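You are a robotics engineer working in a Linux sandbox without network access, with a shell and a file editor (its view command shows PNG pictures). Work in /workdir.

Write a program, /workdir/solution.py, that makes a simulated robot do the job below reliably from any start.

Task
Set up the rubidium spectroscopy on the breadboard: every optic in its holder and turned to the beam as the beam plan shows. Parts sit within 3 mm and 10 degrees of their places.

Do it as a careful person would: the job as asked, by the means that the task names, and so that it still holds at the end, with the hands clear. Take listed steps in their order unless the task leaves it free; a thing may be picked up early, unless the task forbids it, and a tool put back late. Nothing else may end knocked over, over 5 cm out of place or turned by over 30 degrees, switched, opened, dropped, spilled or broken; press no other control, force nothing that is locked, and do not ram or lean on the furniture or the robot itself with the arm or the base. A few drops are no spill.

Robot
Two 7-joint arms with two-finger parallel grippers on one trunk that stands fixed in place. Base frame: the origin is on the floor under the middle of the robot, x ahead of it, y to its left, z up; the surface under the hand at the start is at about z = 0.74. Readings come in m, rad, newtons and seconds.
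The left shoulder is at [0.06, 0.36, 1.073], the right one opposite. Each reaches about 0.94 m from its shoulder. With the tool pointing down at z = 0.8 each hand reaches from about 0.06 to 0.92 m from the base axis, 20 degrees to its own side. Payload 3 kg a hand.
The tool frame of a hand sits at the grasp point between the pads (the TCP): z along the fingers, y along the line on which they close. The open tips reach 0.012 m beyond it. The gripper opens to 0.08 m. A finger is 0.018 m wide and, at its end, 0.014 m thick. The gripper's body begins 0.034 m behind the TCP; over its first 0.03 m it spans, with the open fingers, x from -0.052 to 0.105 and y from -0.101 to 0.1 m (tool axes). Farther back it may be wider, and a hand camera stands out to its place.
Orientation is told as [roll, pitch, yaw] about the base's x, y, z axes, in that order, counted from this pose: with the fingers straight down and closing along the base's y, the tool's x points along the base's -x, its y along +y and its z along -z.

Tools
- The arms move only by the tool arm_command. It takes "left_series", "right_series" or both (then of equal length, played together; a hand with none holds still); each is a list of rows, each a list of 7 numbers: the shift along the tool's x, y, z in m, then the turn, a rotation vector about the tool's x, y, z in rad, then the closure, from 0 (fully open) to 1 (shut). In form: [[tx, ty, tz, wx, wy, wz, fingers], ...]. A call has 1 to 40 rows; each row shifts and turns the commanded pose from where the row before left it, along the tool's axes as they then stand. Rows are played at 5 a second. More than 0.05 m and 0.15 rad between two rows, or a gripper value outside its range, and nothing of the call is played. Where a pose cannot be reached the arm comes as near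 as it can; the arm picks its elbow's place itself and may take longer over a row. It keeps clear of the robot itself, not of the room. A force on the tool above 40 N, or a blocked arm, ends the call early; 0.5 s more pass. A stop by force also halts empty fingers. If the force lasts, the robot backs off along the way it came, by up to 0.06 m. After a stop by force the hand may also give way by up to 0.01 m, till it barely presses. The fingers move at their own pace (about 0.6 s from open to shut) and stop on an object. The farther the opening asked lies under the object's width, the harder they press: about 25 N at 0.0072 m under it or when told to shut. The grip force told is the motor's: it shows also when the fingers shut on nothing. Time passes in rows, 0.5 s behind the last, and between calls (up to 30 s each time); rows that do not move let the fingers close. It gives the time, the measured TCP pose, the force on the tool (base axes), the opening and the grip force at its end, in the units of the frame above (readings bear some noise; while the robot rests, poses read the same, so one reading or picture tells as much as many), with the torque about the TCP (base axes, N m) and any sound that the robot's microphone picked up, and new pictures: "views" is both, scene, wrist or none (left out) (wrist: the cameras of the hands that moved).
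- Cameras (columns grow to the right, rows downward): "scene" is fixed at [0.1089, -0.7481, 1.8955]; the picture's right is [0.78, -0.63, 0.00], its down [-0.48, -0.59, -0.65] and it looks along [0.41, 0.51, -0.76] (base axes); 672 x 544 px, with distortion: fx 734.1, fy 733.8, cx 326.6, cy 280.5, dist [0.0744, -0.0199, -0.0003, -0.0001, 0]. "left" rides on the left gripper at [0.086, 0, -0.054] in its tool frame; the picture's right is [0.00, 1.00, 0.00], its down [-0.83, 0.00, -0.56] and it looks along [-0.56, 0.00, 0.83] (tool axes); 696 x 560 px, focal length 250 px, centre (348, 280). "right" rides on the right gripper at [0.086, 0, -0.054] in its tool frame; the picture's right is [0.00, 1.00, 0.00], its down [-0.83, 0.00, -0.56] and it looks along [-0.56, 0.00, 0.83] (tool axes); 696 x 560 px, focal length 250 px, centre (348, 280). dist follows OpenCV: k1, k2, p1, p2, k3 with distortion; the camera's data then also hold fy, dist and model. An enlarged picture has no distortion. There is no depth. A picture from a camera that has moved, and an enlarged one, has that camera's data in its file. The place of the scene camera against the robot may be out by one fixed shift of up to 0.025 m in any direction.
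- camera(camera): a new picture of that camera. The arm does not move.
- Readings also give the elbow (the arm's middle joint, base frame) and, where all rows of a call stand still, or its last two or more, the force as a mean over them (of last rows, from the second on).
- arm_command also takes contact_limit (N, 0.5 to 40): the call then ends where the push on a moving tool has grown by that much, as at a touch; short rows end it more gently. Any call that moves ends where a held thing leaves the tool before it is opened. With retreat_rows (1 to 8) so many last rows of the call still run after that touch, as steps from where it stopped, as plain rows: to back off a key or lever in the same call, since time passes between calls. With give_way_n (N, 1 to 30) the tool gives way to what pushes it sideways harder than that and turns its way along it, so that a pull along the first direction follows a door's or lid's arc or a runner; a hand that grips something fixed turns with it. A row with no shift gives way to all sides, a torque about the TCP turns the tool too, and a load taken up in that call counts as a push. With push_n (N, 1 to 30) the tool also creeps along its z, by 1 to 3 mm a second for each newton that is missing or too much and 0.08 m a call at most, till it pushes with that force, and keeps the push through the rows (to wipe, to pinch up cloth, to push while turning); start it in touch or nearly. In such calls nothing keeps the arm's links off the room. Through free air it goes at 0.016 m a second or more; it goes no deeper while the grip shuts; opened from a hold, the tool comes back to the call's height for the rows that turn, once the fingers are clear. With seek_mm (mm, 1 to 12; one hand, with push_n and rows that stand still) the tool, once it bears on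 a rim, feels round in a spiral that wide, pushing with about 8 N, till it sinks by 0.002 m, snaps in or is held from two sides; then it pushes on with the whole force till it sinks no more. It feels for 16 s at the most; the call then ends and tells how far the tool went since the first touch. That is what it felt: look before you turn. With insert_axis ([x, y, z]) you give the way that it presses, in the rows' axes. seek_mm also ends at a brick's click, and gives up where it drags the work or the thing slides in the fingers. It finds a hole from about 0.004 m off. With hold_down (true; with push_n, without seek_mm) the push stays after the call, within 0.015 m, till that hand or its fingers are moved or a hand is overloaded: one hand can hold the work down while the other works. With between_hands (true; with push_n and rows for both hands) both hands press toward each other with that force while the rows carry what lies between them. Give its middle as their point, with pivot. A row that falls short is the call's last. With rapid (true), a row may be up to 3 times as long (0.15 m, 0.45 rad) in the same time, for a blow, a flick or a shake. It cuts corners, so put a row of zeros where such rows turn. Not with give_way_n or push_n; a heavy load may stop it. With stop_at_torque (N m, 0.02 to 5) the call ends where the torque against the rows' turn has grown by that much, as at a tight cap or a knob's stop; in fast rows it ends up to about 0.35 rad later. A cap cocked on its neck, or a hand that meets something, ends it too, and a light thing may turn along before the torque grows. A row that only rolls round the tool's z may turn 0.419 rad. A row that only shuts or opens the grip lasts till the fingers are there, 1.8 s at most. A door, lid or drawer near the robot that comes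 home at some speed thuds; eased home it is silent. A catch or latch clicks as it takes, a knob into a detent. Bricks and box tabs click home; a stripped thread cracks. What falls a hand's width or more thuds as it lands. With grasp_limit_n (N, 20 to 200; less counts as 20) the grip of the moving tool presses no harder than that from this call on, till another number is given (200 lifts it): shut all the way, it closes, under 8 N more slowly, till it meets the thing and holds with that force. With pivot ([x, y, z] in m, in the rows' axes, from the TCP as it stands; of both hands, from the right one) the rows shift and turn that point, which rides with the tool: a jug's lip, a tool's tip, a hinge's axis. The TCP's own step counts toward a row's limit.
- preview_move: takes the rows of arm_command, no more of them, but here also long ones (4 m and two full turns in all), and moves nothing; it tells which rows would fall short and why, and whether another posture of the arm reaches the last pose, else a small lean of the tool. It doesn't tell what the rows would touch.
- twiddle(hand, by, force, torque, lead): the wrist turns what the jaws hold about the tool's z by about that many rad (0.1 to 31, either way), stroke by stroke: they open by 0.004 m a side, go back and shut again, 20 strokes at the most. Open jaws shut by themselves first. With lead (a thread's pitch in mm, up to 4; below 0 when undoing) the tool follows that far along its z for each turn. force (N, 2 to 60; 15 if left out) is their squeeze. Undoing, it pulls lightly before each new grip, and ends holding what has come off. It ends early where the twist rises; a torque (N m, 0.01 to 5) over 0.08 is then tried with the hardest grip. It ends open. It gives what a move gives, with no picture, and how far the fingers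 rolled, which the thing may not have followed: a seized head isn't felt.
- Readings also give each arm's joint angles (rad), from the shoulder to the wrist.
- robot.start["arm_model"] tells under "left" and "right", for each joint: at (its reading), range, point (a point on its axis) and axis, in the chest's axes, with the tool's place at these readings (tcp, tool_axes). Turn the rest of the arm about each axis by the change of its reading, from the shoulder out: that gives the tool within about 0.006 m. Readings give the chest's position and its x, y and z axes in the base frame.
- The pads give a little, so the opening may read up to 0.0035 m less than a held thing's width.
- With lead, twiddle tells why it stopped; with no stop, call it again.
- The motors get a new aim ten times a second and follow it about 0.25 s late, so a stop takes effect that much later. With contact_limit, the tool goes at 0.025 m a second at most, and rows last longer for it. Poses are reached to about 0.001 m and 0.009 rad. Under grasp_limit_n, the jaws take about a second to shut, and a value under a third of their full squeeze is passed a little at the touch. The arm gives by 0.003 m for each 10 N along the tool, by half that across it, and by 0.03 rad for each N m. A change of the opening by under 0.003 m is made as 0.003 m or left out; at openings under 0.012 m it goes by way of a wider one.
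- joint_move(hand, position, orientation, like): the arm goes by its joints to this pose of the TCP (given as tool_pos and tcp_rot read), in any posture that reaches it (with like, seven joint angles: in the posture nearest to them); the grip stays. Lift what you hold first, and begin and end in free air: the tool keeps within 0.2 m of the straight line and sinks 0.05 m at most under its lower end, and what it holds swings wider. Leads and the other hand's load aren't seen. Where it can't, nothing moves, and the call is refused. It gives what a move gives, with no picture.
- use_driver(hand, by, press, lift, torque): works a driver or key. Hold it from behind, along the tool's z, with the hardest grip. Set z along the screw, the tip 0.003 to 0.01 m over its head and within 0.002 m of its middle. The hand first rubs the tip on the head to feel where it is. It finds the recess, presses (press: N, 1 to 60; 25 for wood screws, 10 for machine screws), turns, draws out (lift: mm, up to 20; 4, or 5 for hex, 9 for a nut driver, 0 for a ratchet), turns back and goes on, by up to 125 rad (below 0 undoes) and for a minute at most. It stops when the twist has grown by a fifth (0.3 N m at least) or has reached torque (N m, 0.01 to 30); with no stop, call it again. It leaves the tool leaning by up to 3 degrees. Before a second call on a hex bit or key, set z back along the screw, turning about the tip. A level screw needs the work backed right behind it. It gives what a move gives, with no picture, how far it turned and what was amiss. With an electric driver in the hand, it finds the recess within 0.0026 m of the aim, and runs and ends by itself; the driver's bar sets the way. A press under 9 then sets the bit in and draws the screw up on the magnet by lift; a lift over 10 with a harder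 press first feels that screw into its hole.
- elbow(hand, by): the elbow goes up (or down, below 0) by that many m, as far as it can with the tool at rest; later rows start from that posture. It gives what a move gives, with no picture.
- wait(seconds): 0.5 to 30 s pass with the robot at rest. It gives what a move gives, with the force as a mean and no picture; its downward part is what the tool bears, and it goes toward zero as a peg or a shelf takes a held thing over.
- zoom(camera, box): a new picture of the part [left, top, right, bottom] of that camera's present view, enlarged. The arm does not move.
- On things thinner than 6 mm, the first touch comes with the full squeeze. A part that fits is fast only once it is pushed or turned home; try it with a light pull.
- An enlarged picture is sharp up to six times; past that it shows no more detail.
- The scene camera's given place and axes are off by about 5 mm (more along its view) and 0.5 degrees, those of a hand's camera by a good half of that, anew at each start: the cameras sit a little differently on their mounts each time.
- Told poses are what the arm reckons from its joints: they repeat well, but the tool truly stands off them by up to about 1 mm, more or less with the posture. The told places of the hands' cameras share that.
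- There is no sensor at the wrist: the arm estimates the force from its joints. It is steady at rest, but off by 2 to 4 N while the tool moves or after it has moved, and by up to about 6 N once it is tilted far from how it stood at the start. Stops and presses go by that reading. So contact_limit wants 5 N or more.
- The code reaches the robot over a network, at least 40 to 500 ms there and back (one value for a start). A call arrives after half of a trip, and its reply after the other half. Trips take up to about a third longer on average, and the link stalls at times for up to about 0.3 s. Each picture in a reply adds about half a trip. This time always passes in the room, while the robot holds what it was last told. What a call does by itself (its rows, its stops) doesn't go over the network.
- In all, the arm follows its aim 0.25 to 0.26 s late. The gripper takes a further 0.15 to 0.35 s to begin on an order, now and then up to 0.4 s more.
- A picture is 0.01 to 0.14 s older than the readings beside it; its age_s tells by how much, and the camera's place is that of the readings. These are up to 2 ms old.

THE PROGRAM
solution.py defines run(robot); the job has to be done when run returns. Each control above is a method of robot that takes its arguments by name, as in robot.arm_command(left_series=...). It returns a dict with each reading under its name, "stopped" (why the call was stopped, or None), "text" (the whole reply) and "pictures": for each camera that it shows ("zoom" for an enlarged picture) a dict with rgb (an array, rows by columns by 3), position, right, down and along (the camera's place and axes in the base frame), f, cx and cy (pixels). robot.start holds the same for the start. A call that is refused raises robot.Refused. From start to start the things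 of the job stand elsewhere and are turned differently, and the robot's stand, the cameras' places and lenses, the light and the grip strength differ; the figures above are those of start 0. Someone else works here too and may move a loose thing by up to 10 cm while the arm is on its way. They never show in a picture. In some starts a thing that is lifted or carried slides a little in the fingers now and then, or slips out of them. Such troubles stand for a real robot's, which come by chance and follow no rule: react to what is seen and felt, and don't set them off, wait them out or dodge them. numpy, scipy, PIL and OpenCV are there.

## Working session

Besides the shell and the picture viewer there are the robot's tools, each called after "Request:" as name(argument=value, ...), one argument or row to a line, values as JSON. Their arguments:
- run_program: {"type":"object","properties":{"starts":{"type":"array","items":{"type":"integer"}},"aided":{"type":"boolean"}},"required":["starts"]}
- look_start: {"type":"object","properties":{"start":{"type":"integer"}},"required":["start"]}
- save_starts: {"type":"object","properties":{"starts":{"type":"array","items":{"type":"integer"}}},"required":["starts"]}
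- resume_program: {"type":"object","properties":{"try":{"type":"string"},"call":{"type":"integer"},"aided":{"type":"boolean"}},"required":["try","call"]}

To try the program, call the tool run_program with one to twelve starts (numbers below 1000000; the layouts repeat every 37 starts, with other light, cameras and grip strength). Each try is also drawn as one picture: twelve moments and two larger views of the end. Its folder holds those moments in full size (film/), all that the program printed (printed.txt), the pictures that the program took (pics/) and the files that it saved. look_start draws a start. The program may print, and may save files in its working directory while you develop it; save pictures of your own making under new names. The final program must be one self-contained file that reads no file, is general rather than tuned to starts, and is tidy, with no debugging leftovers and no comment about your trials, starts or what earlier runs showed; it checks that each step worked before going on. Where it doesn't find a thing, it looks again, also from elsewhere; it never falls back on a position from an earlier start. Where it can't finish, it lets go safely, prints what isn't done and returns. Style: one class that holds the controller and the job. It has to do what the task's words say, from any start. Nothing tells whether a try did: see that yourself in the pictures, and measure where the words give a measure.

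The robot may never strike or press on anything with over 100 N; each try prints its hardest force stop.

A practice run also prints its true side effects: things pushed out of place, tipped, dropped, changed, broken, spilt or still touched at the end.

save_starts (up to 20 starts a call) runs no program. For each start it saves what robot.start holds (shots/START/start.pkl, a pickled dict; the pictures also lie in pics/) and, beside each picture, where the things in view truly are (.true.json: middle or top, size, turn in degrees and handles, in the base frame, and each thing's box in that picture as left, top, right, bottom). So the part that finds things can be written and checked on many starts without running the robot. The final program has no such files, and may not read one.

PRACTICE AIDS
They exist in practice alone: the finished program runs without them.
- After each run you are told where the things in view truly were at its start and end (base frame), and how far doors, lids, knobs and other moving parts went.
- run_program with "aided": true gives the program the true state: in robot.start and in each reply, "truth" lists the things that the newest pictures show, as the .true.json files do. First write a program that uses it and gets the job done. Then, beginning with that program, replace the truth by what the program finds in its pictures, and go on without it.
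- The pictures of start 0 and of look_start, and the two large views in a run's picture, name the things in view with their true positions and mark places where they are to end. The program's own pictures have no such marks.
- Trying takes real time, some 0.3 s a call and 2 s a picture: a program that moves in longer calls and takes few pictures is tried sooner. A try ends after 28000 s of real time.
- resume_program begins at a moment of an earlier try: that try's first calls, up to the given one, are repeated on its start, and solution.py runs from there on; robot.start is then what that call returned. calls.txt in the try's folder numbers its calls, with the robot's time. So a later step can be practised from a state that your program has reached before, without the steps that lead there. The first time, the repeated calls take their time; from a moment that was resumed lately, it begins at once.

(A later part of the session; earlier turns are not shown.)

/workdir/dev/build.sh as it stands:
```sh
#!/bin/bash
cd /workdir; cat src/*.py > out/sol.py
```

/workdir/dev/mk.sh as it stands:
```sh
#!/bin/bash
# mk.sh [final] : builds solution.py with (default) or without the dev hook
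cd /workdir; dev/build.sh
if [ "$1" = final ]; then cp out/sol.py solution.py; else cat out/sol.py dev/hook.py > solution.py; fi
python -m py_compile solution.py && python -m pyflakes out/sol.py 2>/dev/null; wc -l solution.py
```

```bash
cd /workdir; cat src/g_steps.py; cat dev/hook.py
```

```text
    # ------------------------------------------------------------ taking

    def creep(self, arm, *poses):
        """Moves slowly and stops at a touch."""
        return self.follow(arm, poses, contact_limit=8)

    def still_as_known(self, views, point, *but):
        """Are the things round a point where they were? If not, they are found again."""
        places = self.surprises(views, point, *but)
        if places:
            self.look_again(places[:2])
        return not places

    def remeasure(self, move, views):
        """Fits the optic in close views and gives the move adjusted to that, or None."""
        part = move.part
        if not self.refit(part, views) or self.doubted(part, self.clues(part, views[-1:])):
            self.look_again([carry(part.pose, part.body.centre)])
            return None
        if move.target.seat and self.is_placed(part, move.target.seat):
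            return None
        for ways, more in (([move.way], 0.7), (None, 1.5)):
            option = self.best_move(part, [move.target], self.resting(part), move.cost + more, arms=[move.arm],
                                    ways=ways)
            if option:
                return option
        return None

    def inspect(self, move):
        """Looks at an optic from the side and from right over it; gives the move, with the hand over it, or None."""
        arm, part = move.arm, move.part
        self.get_ready(arm)
        centre, grasp = carry(part.pose, part.body.centre), part.pose @ move.hold
        eyes, views = [place(self.lifted(arm, grasp) @ CAMERA)], []
        for _ in range(1 if part.pose[2, 2] > 0.99 else 2):
            views.append(self.look_at(arm, centre, eyes, grasp))
            eyes.append(place(views[-1].pose))
        move = self.still_as_known(views, centre, part) and self.remeasure(move, views)
        for _ in range(3):
            if not move:
                break
            grasp, goal = part.pose @ move.hold, move.target.pose @ move.hold
            if not self.in_reach(arm, [grasp, goal]):
                beyond = move.target if self.in_reach(arm, [grasp]) else part
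                self.refused.append((arm.side, beyond.pose @ move.way.pose))
                break
            if not self.come_over(arm, grasp):
                self.refused.append((arm.side, part.pose @ move.way.pose))
                self.untangle(arm)
                break
            self.set_gap(arm, move.gap)
            tips = carry(grasp, np.array(list(product((-0.01, 0.01), (-0.055, 0.055), [0.012]))))
            clearance = carry(part.pose, part.body.corners)[:, 2].max() + 0.012 - tips[:, 2].min()
            if not self.creep(arm, frame(Z * min(clearance, arm.aim[2, 3] - grasp[2, 3])) @ grasp):
                self.mishap(move)
                break
            views.append(self.picture(arm))
            move = self.still_as_known(views[-1:], centre, part) and self.remeasure(move, views)
            if move and length(turn_of(axes_of(part.pose @ move.hold) @ axes_of(grasp).T)) < 0.2:
                return move
        return None

    def mishap(self, move):
        """After a bump or an empty grip: looks again, and all over the bench if this grasp has failed before."""
        self.look_again([carry(move.part.pose, move.part.body.centre)],
                        self.among(self.failed, move.arm, move.part.pose @ move.way.pose))

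    def take(self, planned):
        """Inspects and grips an optic; gives the move as made, or None. A grasp that fails twice is given up."""
        grasp = planned.part.pose @ planned.way.pose
        move = self.inspect(planned)
        if move and self.grip(move):
            return move
        (self.refused if self.among(self.failed, planned.arm, grasp) else self.failed).append((planned.arm.side, grasp))
        return None

    def grip(self, move):
        """Goes down round the optic and shuts the fingers; tells whether they hold it."""
        arm, grasp = move.arm, move.part.pose @ move.hold
        self.vouched = []
        if abs(self.gap(arm) - move.gap) > 0.002:
            self.set_gap(arm, move.gap)
        self.creep(arm, frame(Z * (arm.aim[2, 3] - grasp[2, 3])) @ grasp, grasp)
        off = place(inverse(self.tool(arm)) @ grasp)
        if length(off) < 0.003:
            self.set_gap(arm, 0)
            if -0.004 < self.gap(arm) - move.way.width < 0.004:
                arm.load, arm.hold = move.part, frame(off * (1, 0, 1)) @ inverse(move.hold)
                return True
            self.set_gap(arm, max(move.gap, self.gap(arm) + 0.008))
        self.mishap(move)
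        return False

    def drag(self, move):
        """Presses the fingertips lightly on an optic and draws it along."""
        arm, centre = move.arm, carry(move.part.pose, move.part.body.centre)
        self.get_ready(arm)
        if not (self.in_reach(arm, [move.tool]) and self.come_over(arm, move.tool)):
            self.refused.append((arm.side, move.tool))
            self.untangle(arm)
        elif self.still_as_known([self.picture(arm)], centre):
            self.set_gap(arm, 0)
            self.trails.append((move.part.kind, np.linspace(centre, centre + move.shift, 8)))
            if not self.creep(arm, frame(-Z * 0.008) @ move.tool) and arm.aim[2, 3] - move.tool[2, 3] < 0.005:
                pressed = frame(-Z * 0.002) @ arm.aim
                self.follow(arm, [pressed, frame(move.shift) @ pressed], contact_limit=16)
            self.free_hand(arm)
            self.vouched = []
            self.look_again([centre + move.shift / 2])

    # ------------------------------------------------------------ putting

    def holding(self, arm):
        """Is the load still between the fingers? If it was felt to leave, they first get time to shut."""
        if 'left the tool' in str(self.readings['stopped']):
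            self.set_gap(arm, 0)
        return self.gap(arm) > 0.004

    def load_guesses(self, arm, pose, tool):
        """Poses to which the load may have slid, swung or rolled in the fingers."""
        axes, kind = axes_of(tool), arm.load.kind
        guesses = [nudged(pose, np.r_[axes @ (x, 0, z), axes[:, 1] * swung], place(tool))
                   for x, z, swung in product((-0.005, 0, 0.005), (0, 0.005, 0.01), (-0.2, 0, 0.2))]
        guesses += [frame(-Z * sunk) @ pose for sunk in (0.015, 0.02, 0.025)]
        if kind in ROUND_HEADS:
            guesses += list(rolled(kind, pose, [-15, -10, -5, 5, 10, 15]))
        if kind == 'cell' and self.gap(arm) > 0.06:
            guesses += list(pose @ frame(axes=about(Z, [-30, -20, -10, -5, 5, 10, 20, 30])))
        return guesses

    def measure_load(self, arm, view, seat=None):
        """Fits the optic in the fingers anew; tells how well the fit is borne out."""
        kind, body, pose, axes = arm.load.kind, arm.load.body, view.tool @ arm.hold, axes_of(view.tool)
        view = Record(**{**vars(view), 'open': view.past_hand.copy()})
        if seat and seat.kind != 'cell':
            paint(view.open, view, seat.pose, seat.form.solids, 0)
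        fits = [refine(body, pose, [view], (0.002, 0.0005, 0.001, 0.02, 0.06, 0.03), axes=axes)]
        for guess in self.load_guesses(arm, fits[0][0], view.tool):
            fitted, support = refine(body, guess, [view], (0.004, 0.0005, 0.004, 0.02, 0.2, 0.03), axes=axes)
            slid = carry(fitted @ inverse(pose), place(view.tool)) - place(view.tool)
            unlikely = length(np.maximum(slid, (-np.inf, -np.inf, 0)))
            fits.append((fitted, support - (0.06 if seat else 0.03) - 20 * unlikely))
        fitted, support = max(fits, key=lambda fit: fit[1])
        eye = carry(inverse(pose), place(view.pose))
        post_hidden = (np.abs(eye[:2]) < eye[2] * np.array([0.39, 0.21])).all()
        if kind in ROUND_HEADS and post_hidden:
            up = pose[:3, 2] @ axes_of(fitted)
            fitted = rolled(kind, fitted, np.degrees(np.arctan2(up[0], up[2])))
        arm.hold = inverse(view.tool) @ fitted
        return support

    def seat_view(self, arm, seat):
        """An enlarged picture of the load and its seat."""
        rim = carry(seat.pose, seat.form.corners[seat.form.corners[:, 2] > -0.02])
        return self.close_up(arm, np.r_[rim, carry(arm.aim @ arm.hold, arm.load.body.corners)])

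    def sight_seat(self, arm, target):
        """The target's pose as a picture of the load over its seat shows it."""
        seat, view = target.seat, self.seat_view(arm, target.seat)
        self.measure_load(arm, view)
        slack = 0.0015 if seat.kind else 0.003
        fitted, support = refine(seat.form, seat.pose, [view], (slack, slack, 0.0002, 0.001, 0.001, 0.01))
        return fitted @ inverse(seat.pose) @ target.pose if support > 0.3 else target.pose

    def push_home(self, arm, goal, rim):
        """Goes slowly past a seat's rim, feeling for the bore if a post stops there; tells if it met the bottom."""
        arm.aim = self.tool(arm)
        past = self.creep(arm, frame(Z * (arm.aim[2, 3] - goal[2, 3])) @ goal, frame(Z * (rim + 0.004)) @ goal) \
            and self.follow(arm, [frame(Z * (rim - 0.0105)) @ goal], 0.0015, contact_limit=10)
        if not past and self.holding(arm) and arm.load.kind != 'cell' and abs(arm.aim[2, 3] - goal[2, 3] - rim) < 0.007:
            self.follow(arm, [arm.aim] * 2, push_n=10, seek_mm=4, insert_axis=[float(v) for v in -arm.aim[2, :3]])
            arm.aim = self.tool(arm)
        left = arm.aim[2, 3] - goal[2, 3]
        if not self.holding(arm) or left > rim - 0.004:
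            return False
        return not self.follow(arm, [frame(-Z * (left + 0.008)) @ arm.aim], 0.002, contact_limit=8)

    def lower(self, arm, target):
        """Lowers the load into a seat or onto a top; tells whether it got all the way."""
        goal, seat = target.pose @ inverse(arm.hold), target.seat
        if seat is None:
            self.creep(arm, self.skimmed(arm, goal), frame(-Z * MM) @ goal)
            return self.holding(arm) and self.tool(arm)[2, 3] - goal[2, 3] < 0.004
        rim = seat.form.corners[:, 2].max() - arm.load.body.corners[:, 2].min()
        hover = frame(Z * (rim + 0.01))
        if not self.creep(arm, self.skimmed(arm, goal), hover @ goal):
            return False
        slide = 0.0
        for _ in range(4 if seat.kind == 'cell' else 3):
            sighted = self.sight_seat(arm, target) @ frame(X * slide)
            goal = sighted @ inverse(arm.hold)
            bears = self.push_home(arm, goal, rim)
            if not self.holding(arm):
                break
            self.measure_load(arm, self.seat_view(arm, seat), seat)
            pose = self.tool(arm) @ arm.hold
            off = place(pose) - place(sighted)
            play = 0.003 if seat.kind == 'cell' else 0.007
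            if bears and abs(off[2]) < play and length(off) < play + 0.003 and self.is_level(arm.load.kind, pose):
                return True
            if seat.kind == 'cell':
                slide -= 0.0012 * np.sign(pose[2, 0])
            self.follow(arm, [frame(Z * (place(hover @ goal) - place(arm.aim))) @ arm.aim], 0.006)
        return False

    def release(self, move):
        """Opens the fingers, backs them out from under any overhang, rises and looks at what was put down."""
        arm, part = move.arm, move.part
        arm.load, part.pose, self.vouched = None, unrolled(part.kind, move.target.pose), []
        self.set_gap(arm, move.gap)
        backed = arm.aim @ frame(np.outer(np.arange(0, 0.06, 0.005), -Z))
        steps = hand_clear(relief([*self.fixtures(), *self.parts], -0.0012), backed, move.gap).argmax()
        if steps:
            self.creep(arm, backed[steps])
        self.free_hand(arm)
        meant, there = part.pose, self.refit(part, [self.picture(arm)])
        shift = length(carry(part.pose, part.body.corners) - carry(meant, part.body.corners)).max()
        part.pose = meant
        if not there or shift > 0.004:
            self.look_again([carry(part.pose, part.body.centre)])

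    def with_load(self, move, failed):
        """The move as the optic now sits in the fingers: to its target, else to a spare seat or a free patch."""
        arm, part, width = move.arm, move.part, move.way.width
        holds = np.array([inverse(arm.hold)] * 2)
        way = Record(pose=holds[0], width=width, dislike=0, holds=holds, gaps=np.array([move.gap, width + 0.005]),
                     costs=np.array([0.0, 1.0]))
        choices = (lambda: [move.target], lambda: self.spare_targets(part) if len(failed) < 2 else [],
                   lambda: self.floor_targets(part, 20), lambda: self.spare_targets(part))
        for choice in choices:
            targets = [one for one in choice() if all(length(place(one.pose) - spot) > 0.005 for spot in failed)]
            option = self.best_move(part, targets, self.resting(), LIMITS[-1], arms=[arm], ways=[way])
            if option:
                return option
        return None

    def deliver(self, move):
        """Carries the optic to its target and puts it there; if that fails, somewhere safe."""
        arm, way, failed = move.arm, move.way, []
        for attempt in range(6):
            goal = move.target.pose @ inverse(arm.hold)
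            arrived = self.come_over(arm, goal, low=not (attempt or self.missing()))
            bumped = self.readings['stopped']
            if not self.holding(arm) or self.gap(arm) < way.width - 0.007:
                break
            view = self.picture(arm)
            if self.measure_load(arm, view) < 0.2:
                break
            if bumped:
                self.look_again([np.r_[place(arm.aim)[:2], BOARD_TOP]])
            elif not arrived:
                self.refused += [(arm.side, goal), (arm.side, move.target.pose @ way.pose)]
            calm = arrived and self.still_as_known([view], place(goal))
            target, move = move.target, self.with_load(move, failed)
            if not (move and self.holding(arm)):
                break
            if calm and move.target is target:
                if self.lower(arm, target):
                    self.release(move)
                    return
                if not self.holding(arm):
                    break
                failed.append(place(target.pose))
                self.look_again([place(target.pose)], len(failed) == 2)
        self.let_go(arm)
        self.look_again([np.r_[place(arm.aim)[:2], BOARD_TOP]])

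    def let_go(self, arm):
        """Sets down whatever the hand still holds on the nearest free patch, and opens the fingers."""
        if arm.load and self.holding(arm):
            spots = [spot for spot, _ in self.free_patches(arm.load, 40)]
            spot = min(spots, default=place(arm.aim),
                       key=lambda spot: length(spot - place(arm.aim)) + length(spot - arm.shoulder))
            self.travel(arm, frame(spot, axes_of(arm.aim)))
            if self.holding(arm):
                self.creep(arm, frame(Z * (TABLE_TOP - arm.aim[2, 3])) @ arm.aim)
        if arm.load:
            self.forget(arm.load)
            self.set_gap(arm, self.gap(arm) + 0.015)
            arm.load = None
        self.rise(arm)

    # ------------------------------------------------------------ the whole job

    def check_board(self):
        """Measures every optic on the board once more, each from several sides."""
        views = []
        for x, y in ((0.05, 0.15), (0.03, 0.03), (-0.03, -0.14)):
            views += self.look_round(carry(self.board.pose, np.array([x, y, 0.06])))
        self.update(views, place(self.board.pose), 0.25)
        self.look_again([carry(part.pose, part.body.centre) for part in self.parts if part.stuck is part.pose])
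        for part in self.parts:
            part.stuck = None

    def build(self):
        self.survey()
        self.look_again([])
        checked = False
        for _ in range(MOST_MOVES):
            move = self.next_move()
            if move is None and checked:
                break
            checked = move is None
            if move is None:
                self.check_board()
            elif move.way is None:
                move.part.moved += 1
                self.drag(move)
            elif move := self.take(move):
                move.part.moved += 1
                self.deliver(move)

    def run(self):
        try:
            self.build()
        except (self.robot.Refused, RuntimeError) as trouble:
            print('Stopped early:', trouble)
        for arm in self.arms:
            self.let_go(arm)
            self.retire(arm)
        done = [index for index, seat in enumerate(self.holders) if any(self.is_placed(p, seat) for p in self.parts)]
        left = [kind for index, (kind, *_) in enumerate(PLAN) if index not in done]
        print('Not in place: ' + ', '.join(left) if left else 'All optics are in place.')


def run(robot):
    SpectroscopyBuilder(robot).run()


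# ======== DEV HOOK (not part of the final file)
import pickle as _pk, time as _tm, traceback as _tb, os as _os
_NAMES={'rubidium vapour cell':'cell','mirror mount':'mirror','green lens holder':'lens','red beam collimator':'collimator','beam dump':'dump','orange photodiode':'photodiode','white iris':'iris','purple filter holder':'filter','splitter cube':'cube','blue waveplate':'blue waveplate','yellow waveplate':'yellow waveplate'}
_LIMIT=6000
class _Watch(Exception): pass
class _Rec:
    def __init__(s,robot,keep=True):
        s.r=robot; s.start=robot.start; s.Refused=robot.Refused; s.n=0; s.truth=[]; s.clock=0; s.pics=0
        s.f=open('calls.pkl','wb') if keep else None; s.dump('start',{},robot.start); s.out=open('log.txt','w') if keep else None; s.t0=_tm.time()
    def dump(s,name,kw,r):
        if isinstance(r,dict):
            if r.get('truth'): s.truth=r['truth']
            s.clock=r.get('clock',s.clock); s.pics+=len(r.get('pictures') or {})
            if s.f: r={**r,'pictures':{k:{**p,'rgb':cv2.imencode('.png',p['rgb'],[cv2.IMWRITE_PNG_COMPRESSION,1])[1]} for k,p in (r.get('pictures') or {}).items()}}
        if s.f: _pk.dump((name,kw,r),s.f); s.f.flush()
    def say(s,*a):
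        line=f'[{s.n} {s.clock:.0f}s {_tm.time()-s.t0:.0f}r] '+' '.join(map(str,a))
        if s.out: s.out.write(line+'\n'); s.out.flush()
        else: print(line,flush=True)
    def __getattr__(s,name):
        def call(**kw):
            s.n+=1
            if s.f and _tm.time()-s.t0>_LIMIT: raise _Watch()
            try: r=getattr(s.r,name)(**kw)
            except s.Refused as e: s.dump(name,kw,str(e)); s.say('REFUSED',name,e); raise
            s.dump(name,kw,r)
            if r.get('stopped') and 'contact_limit' not in kw: s.say('STOPPED',name,r['stopped'])
            if name=='preview_move' and 'every row is in reach' not in r['text']: s.say('PREVIEW',r['text'][:300].replace('\n',' '))
            for l in r.get('text','').split('\n'):
                if 'heard' in l or 'sound' in l: s.say('TEXT',l[:300])
            return r
        return call
def _v(v,k=1e3): return '('+' '.join(f'{x*k:.1f}' for x in v)+')'
class _Dev(SpectroscopyBuilder):
    def say(s,*a): s.robot.say(*a)
    def err(s,kind,pose):
        T=[t for t in s.robot.truth if _NAMES.get(t['name'])==kind]
        if not T: return ''
        cs=SHAPES[kind].corners; cs=cs[cs[:,2]<{'iris':.077,'dump':.069}.get(kind,1)]; c=carry(pose,(cs.min(0)+cs.max(0))/2)
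        t=min(T,key=lambda t:length(c-t['centre'])); m=180 if kind in TWO_WAYS else 360
        yaw=(np.degrees(np.arctan2(pose[1,0],pose[0,0]))-t['yaw']+m/2)%m-m/2
        return f"ERR{_v(c-t['centre'])} y{yaw:.0f} t{np.degrees(np.arccos(np.clip(pose[2,2],-1,1))):.0f}/{t['tilt']}"
    def next_move(s):
        if s.robot.f: _pk.dump((s.robot.n,dict(mounts=[a.mount for a in s.arms],board=s.board.pose,furn=[(f.side,len(f.body.solids)==1,f.pose) for f in s.furniture],parts=[(p.kind,p.pose) for p in s.parts])),open('states.pkl','ab'))
        t=_tm.time(); m=super().next_move()
        if m:
            s.count=getattr(s,'count',0)+1
            if s.count>70: raise _Watch()
            if m.way is None: s.say(f"DRAG {m.part.kind} {m.arm.name} lean{np.degrees(lean_of(axes_of(m.tool))):.0f} at{_v(place(m.tool))} by{_v(m.shift)} t{_tm.time()-t:.0f}"); return m
            seat=m.target.seat; to='floor' if seat is None else 'HOME' if seat.kind==m.part.kind else 'holder' if seat.kind else 'socket'
            s.say(f"MOVE {m.part.kind}>{to} {m.arm.name} c{m.cost:.1f} w{m.way.width*1e3:.0f} g{m.gap*1e3:.0f} lean{np.degrees(lean_of(axes_of(m.part.pose@m.hold))):.0f}/{np.degrees(lean_of(axes_of(m.target.pose@m.hold))):.0f} from{_v(place(m.part.pose))} t{_tm.time()-t:.0f}")
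        return m
    def take_stock(s,views):
        super().take_stock(views); s.say('STOCK board',_v(place(s.board.pose)),'missing',s.missing(),[f'{p.kind[:4]}{p.score*100:.0f}' for p in s.parts],[f'{f.score:.2f}' for f in s.furniture])
    def remeasure(s,move,views):
        old=move.part.pose; r=super().remeasure(move,views); p=move.part
        s.say('  meas',len(views),'shift',_v(place(p.pose)-place(old)),s.err(p.kind,p.pose),f'c{r.cost:.1f}' if r else 'NONE'); return r
    def doubted(s,part,clues):
        r=super().doubted(part,clues)
        if r: s.say('  DOUBT',part.kind,len(clues),f'{rate(part.kind,part.pose[None],clues,0.002)[0]:.2f}',s.err(part.kind,part.pose))
        return r
    def refit(s,part,views):
        g=settle(part.kind,part.pose,s.clues(part,views)); r=super().refit(part,views)
        if not r or g.score+g.support<0.45: s.say('  WEAK' if r else '  GONE',part.kind,len(views),f'sc{g.score:.2f} sup{g.support:.2f}',s.err(part.kind,part.pose))
        return r
    def look_again(s,points,everywhere=False):
        if points: s.say('  LOOK AGAIN',[_v(p) for p in points],everywhere)
        old={id(p):p.pose for p in s.parts}; keep=list(s.parts); super().look_again(points,everywhere)
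        for p in s.resting():
            if id(p) not in old or length(place(p.pose)-place(old[id(p)]))>0.002: s.say('   now',p.kind,_v(place(p.pose)),f'up{p.pose[2,2]:.2f} s{p.score:.2f}','new' if id(p) not in old else 'shifted',s.err(p.kind,p.pose))
        if s.missing(): s.say('   MISSING',s.missing())
    def grip(s,move):
        r=super().grip(move); s.say('  grip',r,f'gap{s.gap(move.arm)*1e3:.1f} F{s.readings[move.arm.name+"_grip_force"]}'); return r
    def mishap(s,move):
        s.say('  MISHAP',_v(place(s.tool(move.arm))-place(move.part.pose@move.hold)),f'gap{s.gap(move.arm)*1e3:.1f}',s.readings['stopped']); super().mishap(move)
    def measure_load(s,arm,view,seat=None):
        old=arm.hold; r=super().measure_load(arm,view,seat); c=arm.load.body.head
        s.say('  load',f's{r:.2f} d',_v(carry(arm.hold,c)-carry(old,c)),_v(turn_of(axes_of(arm.hold)@axes_of(old).T),57.3),f'gap{s.gap(arm)*1e3:.1f}',s.err(arm.load.kind,view.tool@arm.hold)); return r
    def sight_seat(s,arm,target):
        r=super().sight_seat(arm,target); s.say('  seat',_v(place(r)-place(target.pose))); s.goal=r@inverse(arm.hold); return r
    def creep(s,arm,*poses):
        r=super().creep(arm,*poses)
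        if not r: s.say('  touch',_v(place(s.tool(arm))-place(poses[-1])),'F',s.readings[arm.name+'_contact_force'],str(s.readings['stopped'])[:40])
        return r
    def follow(s,arm,poses,stride=0.048,**kw):
        r=super().follow(arm,poses,stride,**kw)
        if 'seek_mm' in kw: s.say('  SEEK',_v(place(s.tool(arm))-place(poses[-1])),str(s.readings['stopped'])[28:70])
        return r
    def push_home(s,arm,goal,rim):
        r=super().push_home(arm,goal,rim); s.say('  home' if r else '  NOT HOME',_v(place(s.tool(arm))-place(goal)),'F',s.readings[arm.name+'_contact_force']); return r
    def low_route(s,arm,goal):
        W=super().low_route(arm,goal); A=np.array(W); fall=(carry(A@arm.hold,arm.load.body.corners)[...,2].min(-1)-0.74)*1e3
        s.say(f'  route rows{len(W)} fall {fall[0]:.0f} {fall.max():.0f} {fall[-1]:.0f} haz{s.hazard(arm,A).max()*1e3:.0f}'); return W
    def come_over(s,arm,tool,low=False):
        r=super().come_over(arm,tool,low)
        if not r: s.say('  NO ROOM',arm.name,_v(place(s.tool(arm))-place(s.lifted(arm,tool))),s.readings[arm.name+'_joint angles'])
        return r
    def lower(s,arm,target):
        r=super().lower(arm,target)
        if not r: s.say('  LOWER FAILED')
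        return r
    def release(s,move):
        super().release(move); s.say('  put',s.err(move.part.kind,move.part.pose))
    def untangle(s,arm): s.say('  UNTANGLE',arm.name,_v(place(s.tool(arm)))); super().untangle(arm)
    def let_go(s,arm):
        if arm.load: s.say('  LET GO',arm.load.kind,f'gap{s.gap(arm)*1e3:.1f}',_v(place(s.tool(arm))))
        super().let_go(arm)
    def check_board(s):
        super().check_board()
        for seat in s.holders:
            ps=[p for p in s.parts if p.kind==seat.kind]
            if ps:
                p=min(ps,key=lambda p:length(place(p.pose)-place(seat.pose))); o=inverse(seat.pose)@p.pose; m=180 if p.kind in TWO_WAYS else 360
                s.say('  check',p.kind,_v(place(p.pose)-place(seat.pose)),f'y{(np.degrees(np.arctan2(o[1,0],o[0,0]))+m/2)%m-m/2:.1f}',s.is_placed(p,seat),s.err(p.kind,p.pose))
def run(robot,keep=True):
    r=_Rec(robot,keep)
    try: _Dev(r).run()
    except Exception: r.say(_tb.format_exc()); print(_tb.format_exc()[-700:])
    print('calls',r.n,'pics',r.pics,'clock',r.clock,'real',round(_tm.time()-r.t0),'MB',__import__('resource').getrusage(0).ru_maxrss//1024)
```

```bash
cd /workdir; dev/mk.sh; cp out/sol.py out/v024.py; ps aux | grep -c "python"; free -m; df -h /workdir | tail -1
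```

```text
2187 solution.py
2
               total        used        free      shared  buff/cache   available
Mem:            3984         381        3143          13         706        3603
Swap:              0           0           0
/dev/vda        252G   13G   69G  16% /
```

Request:
run_program(
  starts=[57,58,60,74,76,81,83,84],
  aided=true,
)

```text
start 57: the program ran to its end; ended at 2206 s after 1011 calls; force stops 0; side effects: none; picture: runs/024_start57/film.png
truly, at the start (base frame, m): rubidium vapour cell middle [0.639, -0.055, 0.765], turned -120.0 degrees; blue waveplate middle [0.841, 0.47, 0.778], turned -88.0 degrees; mirror mount middle [0.859, 0.394, 0.759], turned 7.0 degrees; orange photodiode middle [0.596, 0.492, 0.785], turned 12.0 degrees; white iris middle [0.732, 0.499, 0.778], turned 77.0 degrees; mirror mount middle [0.602, 0.349, 0.789], turned -39.0 degrees; purple filter holder middle [0.665, 0.054, 0.79], turned -57.0 degrees; splitter cube middle [0.805, 0.282, 0.786], turned -169.0 degrees; green lens holder middle [0.545, -0.316, 0.778], turned 2.0 degrees; mirror mount middle [0.721, -0.369, 0.778], turned -130.0 degrees; red beam collimator middle [0.866, -0.193, 0.76], turned 114.0 degrees; yellow waveplate middle [0.826, -0.062, 0.778], turned -115.0 degrees; mirror mount middle [0.784, -0.255, 0.789], turned 151.0 degrees; beam dump middle [0.619, 0.016, 0.787], turned -3.0 degrees; post stand middle [0.703, -0.245, 0.755], turned -83.0 degrees; post stand middle [0.675, 0.382, 0.755], turned -90.0 degrees
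truly, at the end (base frame, m): rubidium vapour cell middle [0.684, 0.053, 0.816], turned 90.0 degrees; blue waveplate middle [0.685, 0.185, 0.797], turned -180.0 degrees; mirror mount middle [0.786, 0.251, 0.797], turned -45.0 degrees; orange photodiode middle [0.607, -0.044, 0.804], turned -180.0 degrees; white iris middle [0.78, 0.175, 0.797], turned 0.0 degrees; mirror mount middle [0.679, 0.251, 0.797], turned 45.0 degrees; purple filter holder middle [0.586, -0.224, 0.788], turned -143.0 degrees; splitter cube middle [0.685, 0.125, 0.792], turned -89.0 degrees; green lens holder middle [0.607, 0.04, 0.797], turned 0.0 degrees; mirror mount middle [0.601, 0.131, 0.797], turned 45.0 degrees; red beam collimator middle [0.709, 0.345, 0.787], turned -60.0 degrees; yellow waveplate middle [0.685, -0.02, 0.797], turned -180.0 degrees; mirror mount middle [0.685, -0.133, 0.797], turned -180.0 degrees; beam dump middle [0.742, 0.125, 0.793], turned -91.0 degrees
Not in place: collimator, filter
calls 1011 pics 294 clock 2205.6 real 4055 MB 433

start 58: the program ran to its end; ended at 796 s after 440 calls; force stops 0; side effects: none; picture: runs/024_start58/film.png
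truly, at the start (base frame, m): rubidium vapour cell middle [0.672, -0.285, 0.759], turned 141.0 degrees; blue waveplate middle [0.698, 0.381, 0.778], turned -14.0 degrees; mirror mount middle [0.365, 0.013, 0.778], turned 29.0 degrees; orange photodiode middle [0.693, 0.172, 0.785], turned 144.0 degrees; white iris middle [0.479, 0.376, 0.778], turned -38.0 degrees; mirror mount middle [0.709, 0.023, 0.778], turned -90.0 degrees; purple filter holder middle [0.557, 0.044, 0.79], turned -63.0 degrees; splitter cube middle [0.565, 0.294, 0.784], turned 29.0 degrees; green lens holder middle [0.352, -0.203, 0.778], turned -102.0 degrees; mirror mount middle [0.496, -0.151, 0.791], turned -105.0 degrees; red beam collimator middle [0.588, -0.483, 0.776], turned -160.0 degrees; yellow waveplate middle [0.418, -0.252, 0.791], turned 119.0 degrees; mirror mount middle [0.597, -0.137, 0.791], turned -114.0 degrees; beam dump middle [0.453, -0.491, 0.774], turned 30.0 degrees; post stand middle [0.525, -0.362, 0.755], turned -90.0 degrees; beam plan middle [0.85, 0.249, 0.873], turned -94.0 degrees
truly, at the end (base frame, m): rubidium vapour cell middle [0.534, -0.048, 0.816], turned 90.0 degrees; blue waveplate middle [0.535, 0.085, 0.797], turned 0.0 degrees; mirror mount middle [0.451, 0.031, 0.797], turned 45.0 degrees; orange photodiode middle [0.457, -0.145, 0.804], turned -179.0 degrees; white iris middle [0.63, 0.075, 0.797], turned -179.0 degrees; mirror mount middle [0.636, 0.151, 0.797], turned -45.0 degrees; purple filter holder middle [0.535, -0.17, 0.796], turned 0.0 degrees; splitter cube middle [0.535, 0.025, 0.792], turned -89.0 degrees; green lens holder middle [0.457, -0.06, 0.797], turned 0.0 degrees; mirror mount middle [0.529, 0.151, 0.797], turned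 45.0 degrees; red beam collimator middle [0.63, -0.035, 0.795], turned 180.0 degrees; yellow waveplate middle [0.535, -0.12, 0.797], turned 1.0 degrees; mirror mount middle [0.535, -0.233, 0.797], turned 179.0 degrees; beam dump middle [0.592, 0.025, 0.793], turned -90.0 degrees
All optics are in place.
calls 440 pics 131 clock 795.8 real 1412 MB 433

start 60: the program ran to its end; ended at 1200 s after 599 calls; force stops 0; side effects: none; picture: runs/024_start60/film.png
truly, at the start (base frame, m): rubidium vapour cell middle [0.462, -0.326, 0.752], turned -122.0 degrees; blue waveplate middle [0.795, 0.196, 0.778], turned -58.0 degrees; mirror mount middle [0.505, 0.144, 0.778], turned 139.0 degrees; orange photodiode middle [0.553, 0.331, 0.785], turned 164.0 degrees; white iris middle [0.64, 0.068, 0.791], turned 132.0 degrees; mirror mount middle [0.483, 0.043, 0.778], turned 25.0 degrees; purple filter holder middle [0.718, 0.143, 0.777], turned -13.0 degrees; splitter cube middle [0.748, 0.046, 0.786], turned -20.0 degrees; green lens holder middle [0.81, -0.386, 0.778], turned -42.0 degrees; mirror mount middle [0.571, -0.503, 0.778], turned -169.0 degrees; red beam collimator middle [0.814, -0.284, 0.776], turned 84.0 degrees; yellow waveplate middle [0.701, -0.492, 0.778], turned 52.0 degrees; mirror mount middle [0.723, -0.173, 0.791], turned 11.0 degrees; beam dump middle [0.458, -0.414, 0.774], turned -93.0 degrees; post stand middle [0.625, -0.412, 0.755], turned -90.0 degrees; post stand middle [0.625, 0.232, 0.755], turned -90.0 degrees
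truly, at the end (base frame, m): rubidium vapour cell middle [0.635, -0.098, 0.816], turned -90.0 degrees; blue waveplate middle [0.635, 0.035, 0.797], turned 0.0 degrees; mirror mount middle [0.63, 0.101, 0.797], turned 45.0 degrees; orange photodiode middle [0.557, -0.195, 0.804], turned -180.0 degrees; white iris middle [0.73, 0.025, 0.797], turned 180.0 degrees; mirror mount middle [0.552, -0.019, 0.797], turned 45.0 degrees; purple filter holder middle [0.635, -0.22, 0.796], turned 0.0 degrees; splitter cube middle [0.635, -0.025, 0.792], turned 90.0 degrees; green lens holder middle [0.557, -0.11, 0.797], turned 0.0 degrees; mirror mount middle [0.635, -0.283, 0.797], turned -179.0 degrees; red beam collimator middle [0.73, -0.085, 0.795], turned -180.0 degrees; yellow waveplate middle [0.635, -0.17, 0.797], turned 180.0 degrees; mirror mount middle [0.736, 0.101, 0.797], turned -45.0 degrees; beam dump middle [0.692, -0.025, 0.793], turned -90.0 degrees
All optics are in place.
calls 599 pics 170 clock 1200.0 real 2127 MB 432

start 74: the program ran to its end; ended at 851 s after 439 calls; force stops 0; side effects: none; picture: runs/024_start74/film.png
truly, at the start (base frame, m): rubidium vapour cell middle [0.618, -0.202, 0.765], turned -168.0 degrees; blue waveplate middle [0.727, 0.219, 0.789], turned -108.0 degrees; mirror mount middle [0.592, -0.071, 0.791], turned 155.0 degrees; orange photodiode middle [0.577, 0.192, 0.785], turned 51.0 degrees; white iris middle [0.653, 0.404, 0.778], turned -11.0 degrees; mirror mount middle [0.546, 0.39, 0.778], turned 7.0 degrees; purple filter holder middle [0.576, 0.062, 0.79], turned -21.0 degrees; splitter cube middle [0.517, 0.195, 0.773], turned 30.0 degrees; green lens holder middle [0.646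, -0.292, 0.778], turned -101.0 degrees; mirror mount middle [0.498, -0.033, 0.778], turned 33.0 degrees; red beam collimator middle [0.696, -0.479, 0.776], turned 78.0 degrees; yellow waveplate middle [0.701, -0.133, 0.791], turned -111.0 degrees; mirror mount middle [0.82, -0.349, 0.757], turned -2.0 degrees; beam dump middle [0.503, -0.174, 0.774], turned 97.0 degrees; post stand middle [0.599, 0.276, 0.755], turned -95.0 degrees; post stand middle [0.628, -0.372, 0.755], turned -92.0 degrees
truly, at the end (base frame, m): rubidium vapour cell middle [0.636, -0.048, 0.816], turned -90.0 degrees; blue waveplate middle [0.635, 0.085, 0.797], turned -2.0 degrees; mirror mount middle [0.735, 0.151, 0.797], turned -45.0 degrees; orange photodiode middle [0.557, -0.144, 0.804], turned -180.0 degrees; white iris middle [0.73, 0.075, 0.797], turned -180.0 degrees; mirror mount middle [0.629, 0.151, 0.797], turned 45.0 degrees; purple filter holder middle [0.635, -0.17, 0.796], turned -2.0 degrees; splitter cube middle [0.635, 0.025, 0.792], turned -89.0 degrees; green lens holder middle [0.557, -0.06, 0.797], turned -178.0 degrees; mirror mount middle [0.551, 0.031, 0.797], turned 45.0 degrees; red beam collimator middle [0.73, -0.035, 0.795], turned 180.0 degrees; yellow waveplate middle [0.635, -0.12, 0.797], turned 0.0 degrees; mirror mount middle [0.635, -0.233, 0.797], turned -180.0 degrees; beam dump middle [0.692, 0.025, 0.793], turned -90.0 degrees
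All optics are in place.
calls 439 pics 128 clock 850.9 real 1510 MB 433

start 76: the program ran to its end; ended at 845 s after 439 calls; force stops 0; side effects: none; picture: runs/024_start76/film.png
truly, at the start (base frame, m): rubidium vapour cell middle [0.412, -0.481, 0.752], turned 122.0 degrees; blue waveplate middle [0.519, 0.415, 0.778], turned -179.0 degrees; mirror mount middle [0.653, 0.121, 0.791], turned -39.0 degrees; orange photodiode middle [0.412, 0.155, 0.785], turned -39.0 degrees; white iris middle [0.616, 0.041, 0.791], turned -173.0 degrees; mirror mount middle [0.56, 0.115, 0.791], turned 75.0 degrees; purple filter holder middle [0.619, -0.091, 0.79], turned 83.0 degrees; splitter cube middle [0.727, 0.186, 0.773], turned 171.0 degrees; green lens holder middle [0.649, -0.245, 0.791], turned 34.0 degrees; mirror mount middle [0.577, -0.201, 0.791], turned -114.0 degrees; red beam collimator middle [0.59, -0.497, 0.776], turned 63.0 degrees; yellow waveplate middle [0.625, -0.005, 0.791], turned -176.0 degrees; mirror mount middle [0.748, -0.258, 0.778], turned -138.0 degrees; beam dump middle [0.42, -0.391, 0.785], turned 22.0 degrees; post stand middle [0.557, -0.363, 0.755], turned -90.0 degrees; post stand middle [0.575, 0.282, 0.755], turned -90.0 degrees
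truly, at the end (base frame, m): rubidium vapour cell middle [0.584, -0.048, 0.816], turned 90.0 degrees; blue waveplate middle [0.585, 0.085, 0.797], turned 180.0 degrees; mirror mount middle [0.686, 0.151, 0.797], turned -46.0 degrees; orange photodiode middle [0.507, -0.144, 0.804], turned 180.0 degrees; white iris middle [0.68, 0.075, 0.797], turned 180.0 degrees; mirror mount middle [0.579, 0.151, 0.797], turned 45.0 degrees; purple filter holder middle [0.585, -0.17, 0.796], turned 179.0 degrees; splitter cube middle [0.585, 0.025, 0.792], turned 90.0 degrees; green lens holder middle [0.507, -0.06, 0.797], turned 180.0 degrees; mirror mount middle [0.585, -0.233, 0.797], turned 180.0 degrees; red beam collimator middle [0.68, -0.035, 0.795], turned 180.0 degrees; yellow waveplate middle [0.585, -0.12, 0.797], turned 180.0 degrees; mirror mount middle [0.501, 0.031, 0.797], turned 45.0 degrees; beam dump middle [0.642, 0.025, 0.793], turned -90.0 degrees
All optics are in place.
calls 439 pics 128 clock 845.1 real 1327 MB 431

start 81: the program ran to its end; ended at 950 s after 469 calls; force stops 0; side effects: none; picture: runs/024_start81/film.png
truly, at the start (base frame, m): rubidium vapour cell middle [0.681, -0.102, 0.765], turned 176.0 degrees; blue waveplate middle [0.726, 0.471, 0.778], turned 48.0 degrees; mirror mount middle [0.707, 0.165, 0.791], turned 6.0 degrees; orange photodiode middle [0.505, 0.258, 0.785], turned -7.0 degrees; white iris middle [0.602, 0.187, 0.791], turned 137.0 degrees; mirror mount middle [0.772, 0.387, 0.778], turned 8.0 degrees; purple filter holder middle [0.625, 0.579, 0.746], turned 38.0 degrees; splitter cube middle [0.604, 0.352, 0.784], turned 13.0 degrees; green lens holder middle [0.6, -0.129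, 0.791], turned -86.0 degrees; mirror mount middle [0.587, 0.079, 0.791], turned 157.0 degrees; red beam collimator middle [0.766, -0.305, 0.787], turned -94.0 degrees; yellow waveplate middle [0.449, -0.191, 0.778], turned -80.0 degrees; mirror mount middle [0.53, -0.055, 0.791], turned -129.0 degrees; beam dump middle [0.657, -0.054, 0.787], turned 114.0 degrees; post stand middle [0.606, 0.367, 0.755], turned -92.0 degrees; post stand middle [0.655, -0.305, 0.755], turned -98.0 degrees
truly, at the end (base frame, m): rubidium vapour cell middle [0.635, 0.053, 0.816], turned 90.0 degrees; blue waveplate middle [0.635, 0.185, 0.797], turned 1.0 degrees; mirror mount middle [0.552, 0.131, 0.797], turned 45.0 degrees; orange photodiode middle [0.557, -0.044, 0.804], turned -179.0 degrees; white iris middle [0.73, 0.175, 0.797], turned 0.0 degrees; purple filter holder middle [0.635, -0.07, 0.796], turned 1.0 degrees; splitter cube middle [0.635, 0.125, 0.792], turned -90.0 degrees; green lens holder middle [0.557, 0.04, 0.797], turned -180.0 degrees; red beam collimator middle [0.73, 0.065, 0.795], turned -180.0 degrees; yellow waveplate middle [0.635, -0.02, 0.797], turned 0.0 degrees; mirror mount middle [0.635, -0.133, 0.797], turned 180.0 degrees; beam dump middle [0.692, 0.125, 0.793], turned -90.0 degrees
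All optics are in place.
calls 469 pics 135 clock 949.9 real 1627 MB 433

start 83: the program ran to its end; ended at 659 s after 391 calls; force stops 0; side effects: none; picture: runs/024_start83/film.png
truly, at the start (base frame, m): rubidium vapour cell middle [0.757, -0.239, 0.753], turned 54.0 degrees; blue waveplate middle [0.74, 0.35, 0.778], turned -89.0 degrees; mirror mount middle [0.659, 0.38, 0.778], turned 121.0 degrees; orange photodiode middle [0.442, 0.39, 0.785], turned -28.0 degrees; white iris middle [0.512, 0.408, 0.778], turned 41.0 degrees; mirror mount middle [0.555, 0.09, 0.791], turned -77.0 degrees; purple filter holder middle [0.401, 0.321, 0.777], turned -76.0 degrees; splitter cube middle [0.747, -0.004, 0.773], turned 62.0 degrees; green lens holder middle [0.457, -0.338, 0.778], turned -108.0 degrees; mirror mount middle [0.427, -0.252, 0.778], turned 27.0 degrees; red beam collimator middle [0.562, -0.151, 0.789], turned -139.0 degrees; yellow waveplate middle [0.69, -0.371, 0.789], turned 106.0 degrees; mirror mount middle [0.565, -0.356, 0.789], turned -67.0 degrees; beam dump middle [0.698, -0.073, 0.787], turned 89.0 degrees; post stand middle [0.575, 0.282, 0.755], turned -90.0 degrees; post stand middle [0.622, -0.367, 0.755], turned -81.0 degrees
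truly, at the end (base frame, m): rubidium vapour cell middle [0.584, -0.048, 0.816], turned 90.0 degrees; blue waveplate middle [0.585, 0.085, 0.797], turned 179.0 degrees; mirror mount middle [0.686, 0.151, 0.797], turned -45.0 degrees; orange photodiode middle [0.507, -0.145, 0.804], turned 180.0 degrees; white iris middle [0.68, 0.075, 0.797], turned 0.0 degrees; mirror mount middle [0.579, 0.151, 0.797], turned 45.0 degrees; purple filter holder middle [0.585, -0.17, 0.796], turned -2.0 degrees; splitter cube middle [0.585, 0.025, 0.792], turned 89.0 degrees; green lens holder middle [0.507, -0.06, 0.797], turned -180.0 degrees; mirror mount middle [0.501, 0.031, 0.797], turned 45.0 degrees; red beam collimator middle [0.68, -0.035, 0.795], turned -180.0 degrees; yellow waveplate middle [0.585, -0.12, 0.797], turned 179.0 degrees; mirror mount middle [0.585, -0.233, 0.797], turned -179.0 degrees; beam dump middle [0.642, 0.025, 0.793], turned -90.0 degrees
All optics are in place.
calls 391 pics 116 clock 659.0 real 1171 MB 432

start 84: the program ran to its end; ended at 755 s after 416 calls; force stops 0; side effects: none; picture: runs/024_start84/film.png
truly, at the start (base frame, m): rubidium vapour cell middle [0.521, -0.13, 0.765], turned 57.0 degrees; blue waveplate middle [0.602, 0.067, 0.791], turned -127.0 degrees; mirror mount middle [0.454, -0.041, 0.778], turned -104.0 degrees; orange photodiode middle [0.776, 0.17, 0.785], turned 154.0 degrees; white iris middle [0.714, 0.265, 0.789], turned -177.0 degrees; mirror mount middle [0.507, 0.072, 0.778], turned -150.0 degrees; purple filter holder middle [0.604, 0.13, 0.79], turned -39.0 degrees; splitter cube middle [0.707, 0.072, 0.786], turned 133.0 degrees; green lens holder middle [0.705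, -0.418, 0.778], turned -95.0 degrees; mirror mount middle [0.539, -0.214, 0.791], turned 125.0 degrees; red beam collimator middle [0.756, -0.41, 0.776], turned 169.0 degrees; yellow waveplate middle [0.462, -0.47, 0.778], turned 20.0 degrees; mirror mount middle [0.597, -0.493, 0.778], turned 46.0 degrees; beam dump middle [0.797, -0.327, 0.785], turned -156.0 degrees; post stand middle [0.631, 0.33, 0.755], turned -101.0 degrees; post stand middle [0.679, -0.338, 0.755], turned -92.0 degrees
truly, at the end (base frame, m): rubidium vapour cell middle [0.636, -0.048, 0.816], turned -90.0 degrees; blue waveplate middle [0.635, 0.085, 0.797], turned 180.0 degrees; mirror mount middle [0.629, 0.151, 0.797], turned 45.0 degrees; orange photodiode middle [0.557, -0.144, 0.804], turned 180.0 degrees; white iris middle [0.73, 0.075, 0.797], turned -179.0 degrees; mirror mount middle [0.736, 0.151, 0.797], turned -45.0 degrees; purple filter holder middle [0.635, -0.17, 0.796], turned -1.0 degrees; splitter cube middle [0.635, 0.025, 0.792], turned -90.0 degrees; green lens holder middle [0.557, -0.06, 0.797], turned 180.0 degrees; mirror mount middle [0.552, 0.031, 0.797], turned 45.0 degrees; red beam collimator middle [0.73, -0.035, 0.795], turned 180.0 degrees; yellow waveplate middle [0.635, -0.12, 0.797], turned -180.0 degrees; mirror mount middle [0.635, -0.233, 0.797], turned 180.0 degrees; beam dump middle [0.692, 0.025, 0.793], turned -89.0 degrees
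All optics are in place.
calls 416 pics 122 clock 754.6 real 1312 MB 432
```

```bash
cd /workdir; cat dev/odd.sh; grep -c . runs/024_start57/log.txt; grep -E "MOVE|DRAG|LET GO|MISHAP|FAILED|NOT HOME|MISSING|STOCK|REFUSED|UNTANGLE|NO ROOM" runs/024_start57/log.txt | cut -c1-190
```

```text
#!/bin/bash
# odd.sh RUN... : the unusual lines of the logs
for s in "$@"; do echo == $s; grep -v "  meas\|  seat\|  load s0.[4-9]\|  home\|  grip True\|  put\|  check\|  route\|STOPPED.*sank\|SEEK.*sank\|NO ROOM\|LET GO\|HOME.* c[01]\.\|STOCK\|socket.* c[01]\.\|UNTANGLE\|TEXT\|touch.* [0-2]\.[0-9]) F" /workdir/runs/$s/log.txt | sed 's/arm_command stopped in row//; s/ [0-9]*r\]/]/' | cut -c1-115; done
463
[30 46s 398r] STOCK board (684.9 60.6 753.0) missing [] ['coll52', 'phot41', 'yell55', 'lens41', 'cube40', 'filt43', 'blue45', 'cell42', 'mirr47', 'mirr47', 'mirr45', 'mirr45', 'dump20', 'ir
[30 46s 410r] MOVE cube>socket left c2.0 w34 g49 lean0/0 from(805.1 282.4 753.7) t13
[54 118s 489r] MOVE cell>floor right c2.1 w25 g33 lean0/0 from(638.9 -54.4 765.7) t8
[66 145s 525r] MOVE cell>floor right c2.1 w25 g33 lean1/0 from(639.4 -53.8 765.5) t4
[74 164s 554r] MOVE filter>socket left c1.1 w36 g51 lean15/15 from(665.3 54.9 753.5) t12
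[74 164s 554r]   UNTANGLE left (329.4 579.3 1100.2)
[100 219s 631r] MOVE cell>floor left c2.3 w25 g33 lean0/0 from(639.4 -53.9 765.7) t22
[108 243s 652r]   MISHAP (-0.3 0.1 10.1) gap32.9 stopped in row 2 (left hand): the force on the tool changed by as much as was asked; the commanded pose now lies on the row's line, as far al
[118 261s 691r] MOVE cell>floor left c2.2 w25 g33 lean0/0 from(639.0 -54.3 766.1) t17
[152 326s 837r] MOVE mirror>floor left c7.6 w13 g28 lean24/26 from(821.6 384.7 756.6) t72
[179 402s 942r] MOVE photodiode>socket left c0.0 w32 g47 lean0/0 from(596.0 492.5 740.4) t21
[201 448s 1009r] MOVE mirror>HOME left c4.1 w18 g34 lean45/45 from(681.0 607.4 758.5) t9
[207 463s 1022r]   NO ROOM left (-0.5 0.2 0.7) [0.173, 0.564, -0.405, 2.328, 0.422, -0.45, -3.026]
[207 463s 1022r]   UNTANGLE left (638.7 576.1 880.6)
[209 469s 1042r] MOVE mirror>HOME left c4.8 w18 g34 lean61/30 from(680.8 607.7 759.1) t15
[234 521s 1167r] MOVE dump>floor right c5.4 w13 g28 lean47/42 from(624.4 22.6 817.4) t52
[240 564s 1267r] DRAG collimator right lean30 at(883.7 -185.3 801.7) by(-25.0 43.3 0.0) t65
[240 564s 1267r]   UNTANGLE right (651.4 54.9 898.7)
[258 630s 1397r] DRAG collimator right lean30 at(876.7 -171.7 792.9) by(9.1 -33.8 0.0) t67
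[273 689s 1532r] MOVE mirror>socket right c0.1 w38 g53 lean0/0 from(788.1 -247.6 751.1) t56
[296 752s 1682r] MOVE collimator>floor right c5.0 w13 g28 lean19/20 from(836.1 -211.5 755.8) t51
[323 830s 1842r] MOVE collimator>floor right c8.2 w46 g61 lean15/15 from(803.2 -329.6 755.0) t52
[342 898s 1931r] MOVE mirror>socket right c0.1 w38 g53 lean0/0 from(715.5 -363.4 740.1) t7
[364 939s 2005r] MOVE mirror>socket right c0.1 w38 g53 lean0/0 from(669.7 -285.3 750.9) t7
[387 975s 2076r] MOVE filter>socket right c0.1 w36 g51 lean0/0 from(585.5 -222.9 751.0) t9
[410 1020s 2161r] MOVE filter>socket right c0.1 w36 g51 lean0/0 from(669.8 -285.3 750.9) t11
[433 1058s 2237r] MOVE filter>socket right c0.1 w36 g51 lean0/0 from(585.5 -223.2 750.9) t12
[455 1095s 2300r] MOVE filter>socket right c0.1 w36 g51 lean0/0 from(669.8 -285.3 750.9) t6
[477 1131s 2364r] MOVE filter>socket right c0.1 w36 g51 lean0/0 from(585.5 -223.2 750.9) t7
[500 1170s 2430r] MOVE filter>socket right c0.1 w36 g51 lean0/0 from(669.8 -285.3 750.9) t11
[523 1209s 2483r] MOVE collimator>holder right c3.6 w46 g61 lean30/60 from(578.9 -404.4 755.0) t6
[548 1272s 2604r] DRAG dump left lean0 at(615.9 18.1 836.3) by(30.3 17.5 0.0) t42
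[548 1272s 2604r]   UNTANGLE left (330.2 579.0 1101.5)
[567 1333s 2720r] MOVE collimator>socket left c0.3 w30 g45 lean0/0 from(607.3 -44.0 758.6) t41
[590 1399s 2835r] MOVE dump>floor left c6.6 w13 g28 lean20/22 from(633.9 -11.3 758.9) t29
[594 1425s 2905r] DRAG dump left lean0 at(645.0 44.3 789.6) by(-10.0 17.3 0.0) t47
[610 1477s 2982r] DRAG dump left lean0 at(636.0 55.0 789.3) by(-0.0 -35.0 0.0) t27
[626 1526s 3057r] MOVE dump>floor left c5.2 w13 g28 lean5/7 from(619.2 -31.4 759.4) t16
[653 1593s 3152r] MOVE collimator>socket left c0.3 w30 g45 lean0/0 from(637.0 419.6 751.1) t6
[676 1633s 3204r] MOVE iris>socket left c0.0 w38 g52 lean0/0 from(733.0 499.8 739.9) t4
[698 1674s 3258r] MOVE photodiode>socket left c0.0 w32 g47 lean0/0 from(561.0 419.2 751.1) t4
[721 1729s 3344r] MOVE dump>socket left c1.9 w28 g43 lean26/60 from(602.3 547.9 746.4) t2
[745 1772s 3406r] MOVE iris>HOME left c0.0 w38 g52 lean0/0 from(561.1 346.2 750.9) t1
[767 1807s 3455r] MOVE dump>HOME left c0.0 w23 g38 lean0/0 from(561.0 418.2 750.9) t1
[789 1847s 3507r] MOVE cube>HOME left c1.7 w34 g42 lean0/0 from(713.5 418.2 751.6) t0
[812 1890s 3567r] MOVE cell>HOME left c0.0 w25 g40 lean0/0 from(616.0 197.5 765.3) t0
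[834 1924s 3622r] MOVE mirror>HOME left c0.1 w38 g53 lean0/0 from(596.8 343.4 751.2) t0
[856 1956s 3677r] MOVE blue waveplate>HOME left c0.2 w38 g52 lean15/15 from(841.2 470.9 740.2) t0
[878 1991s 3732r] MOVE yellow waveplate>HOME right c0.4 w38 g52 lean21/21 from(826.3 -61.1 740.0) t0
[901 2030s 3788r] MOVE mirror>HOME right c0.1 w38 g53 lean0/0 from(745.2 -275.9 750.9) t0
[923 2061s 3833r] MOVE mirror>HOME right c0.1 w38 g53 lean0/0 from(660.9 -213.8 750.9) t0
[945 2096s 3885r] MOVE lens>HOME right c0.0 w38 g52 lean0/0 from(545.7 -315.5 740.2) t0
[967 2132s 3943r] MOVE photodiode>HOME left c0.0 w32 g47 lean0/0 from(789.0 418.4 750.9) t0
```

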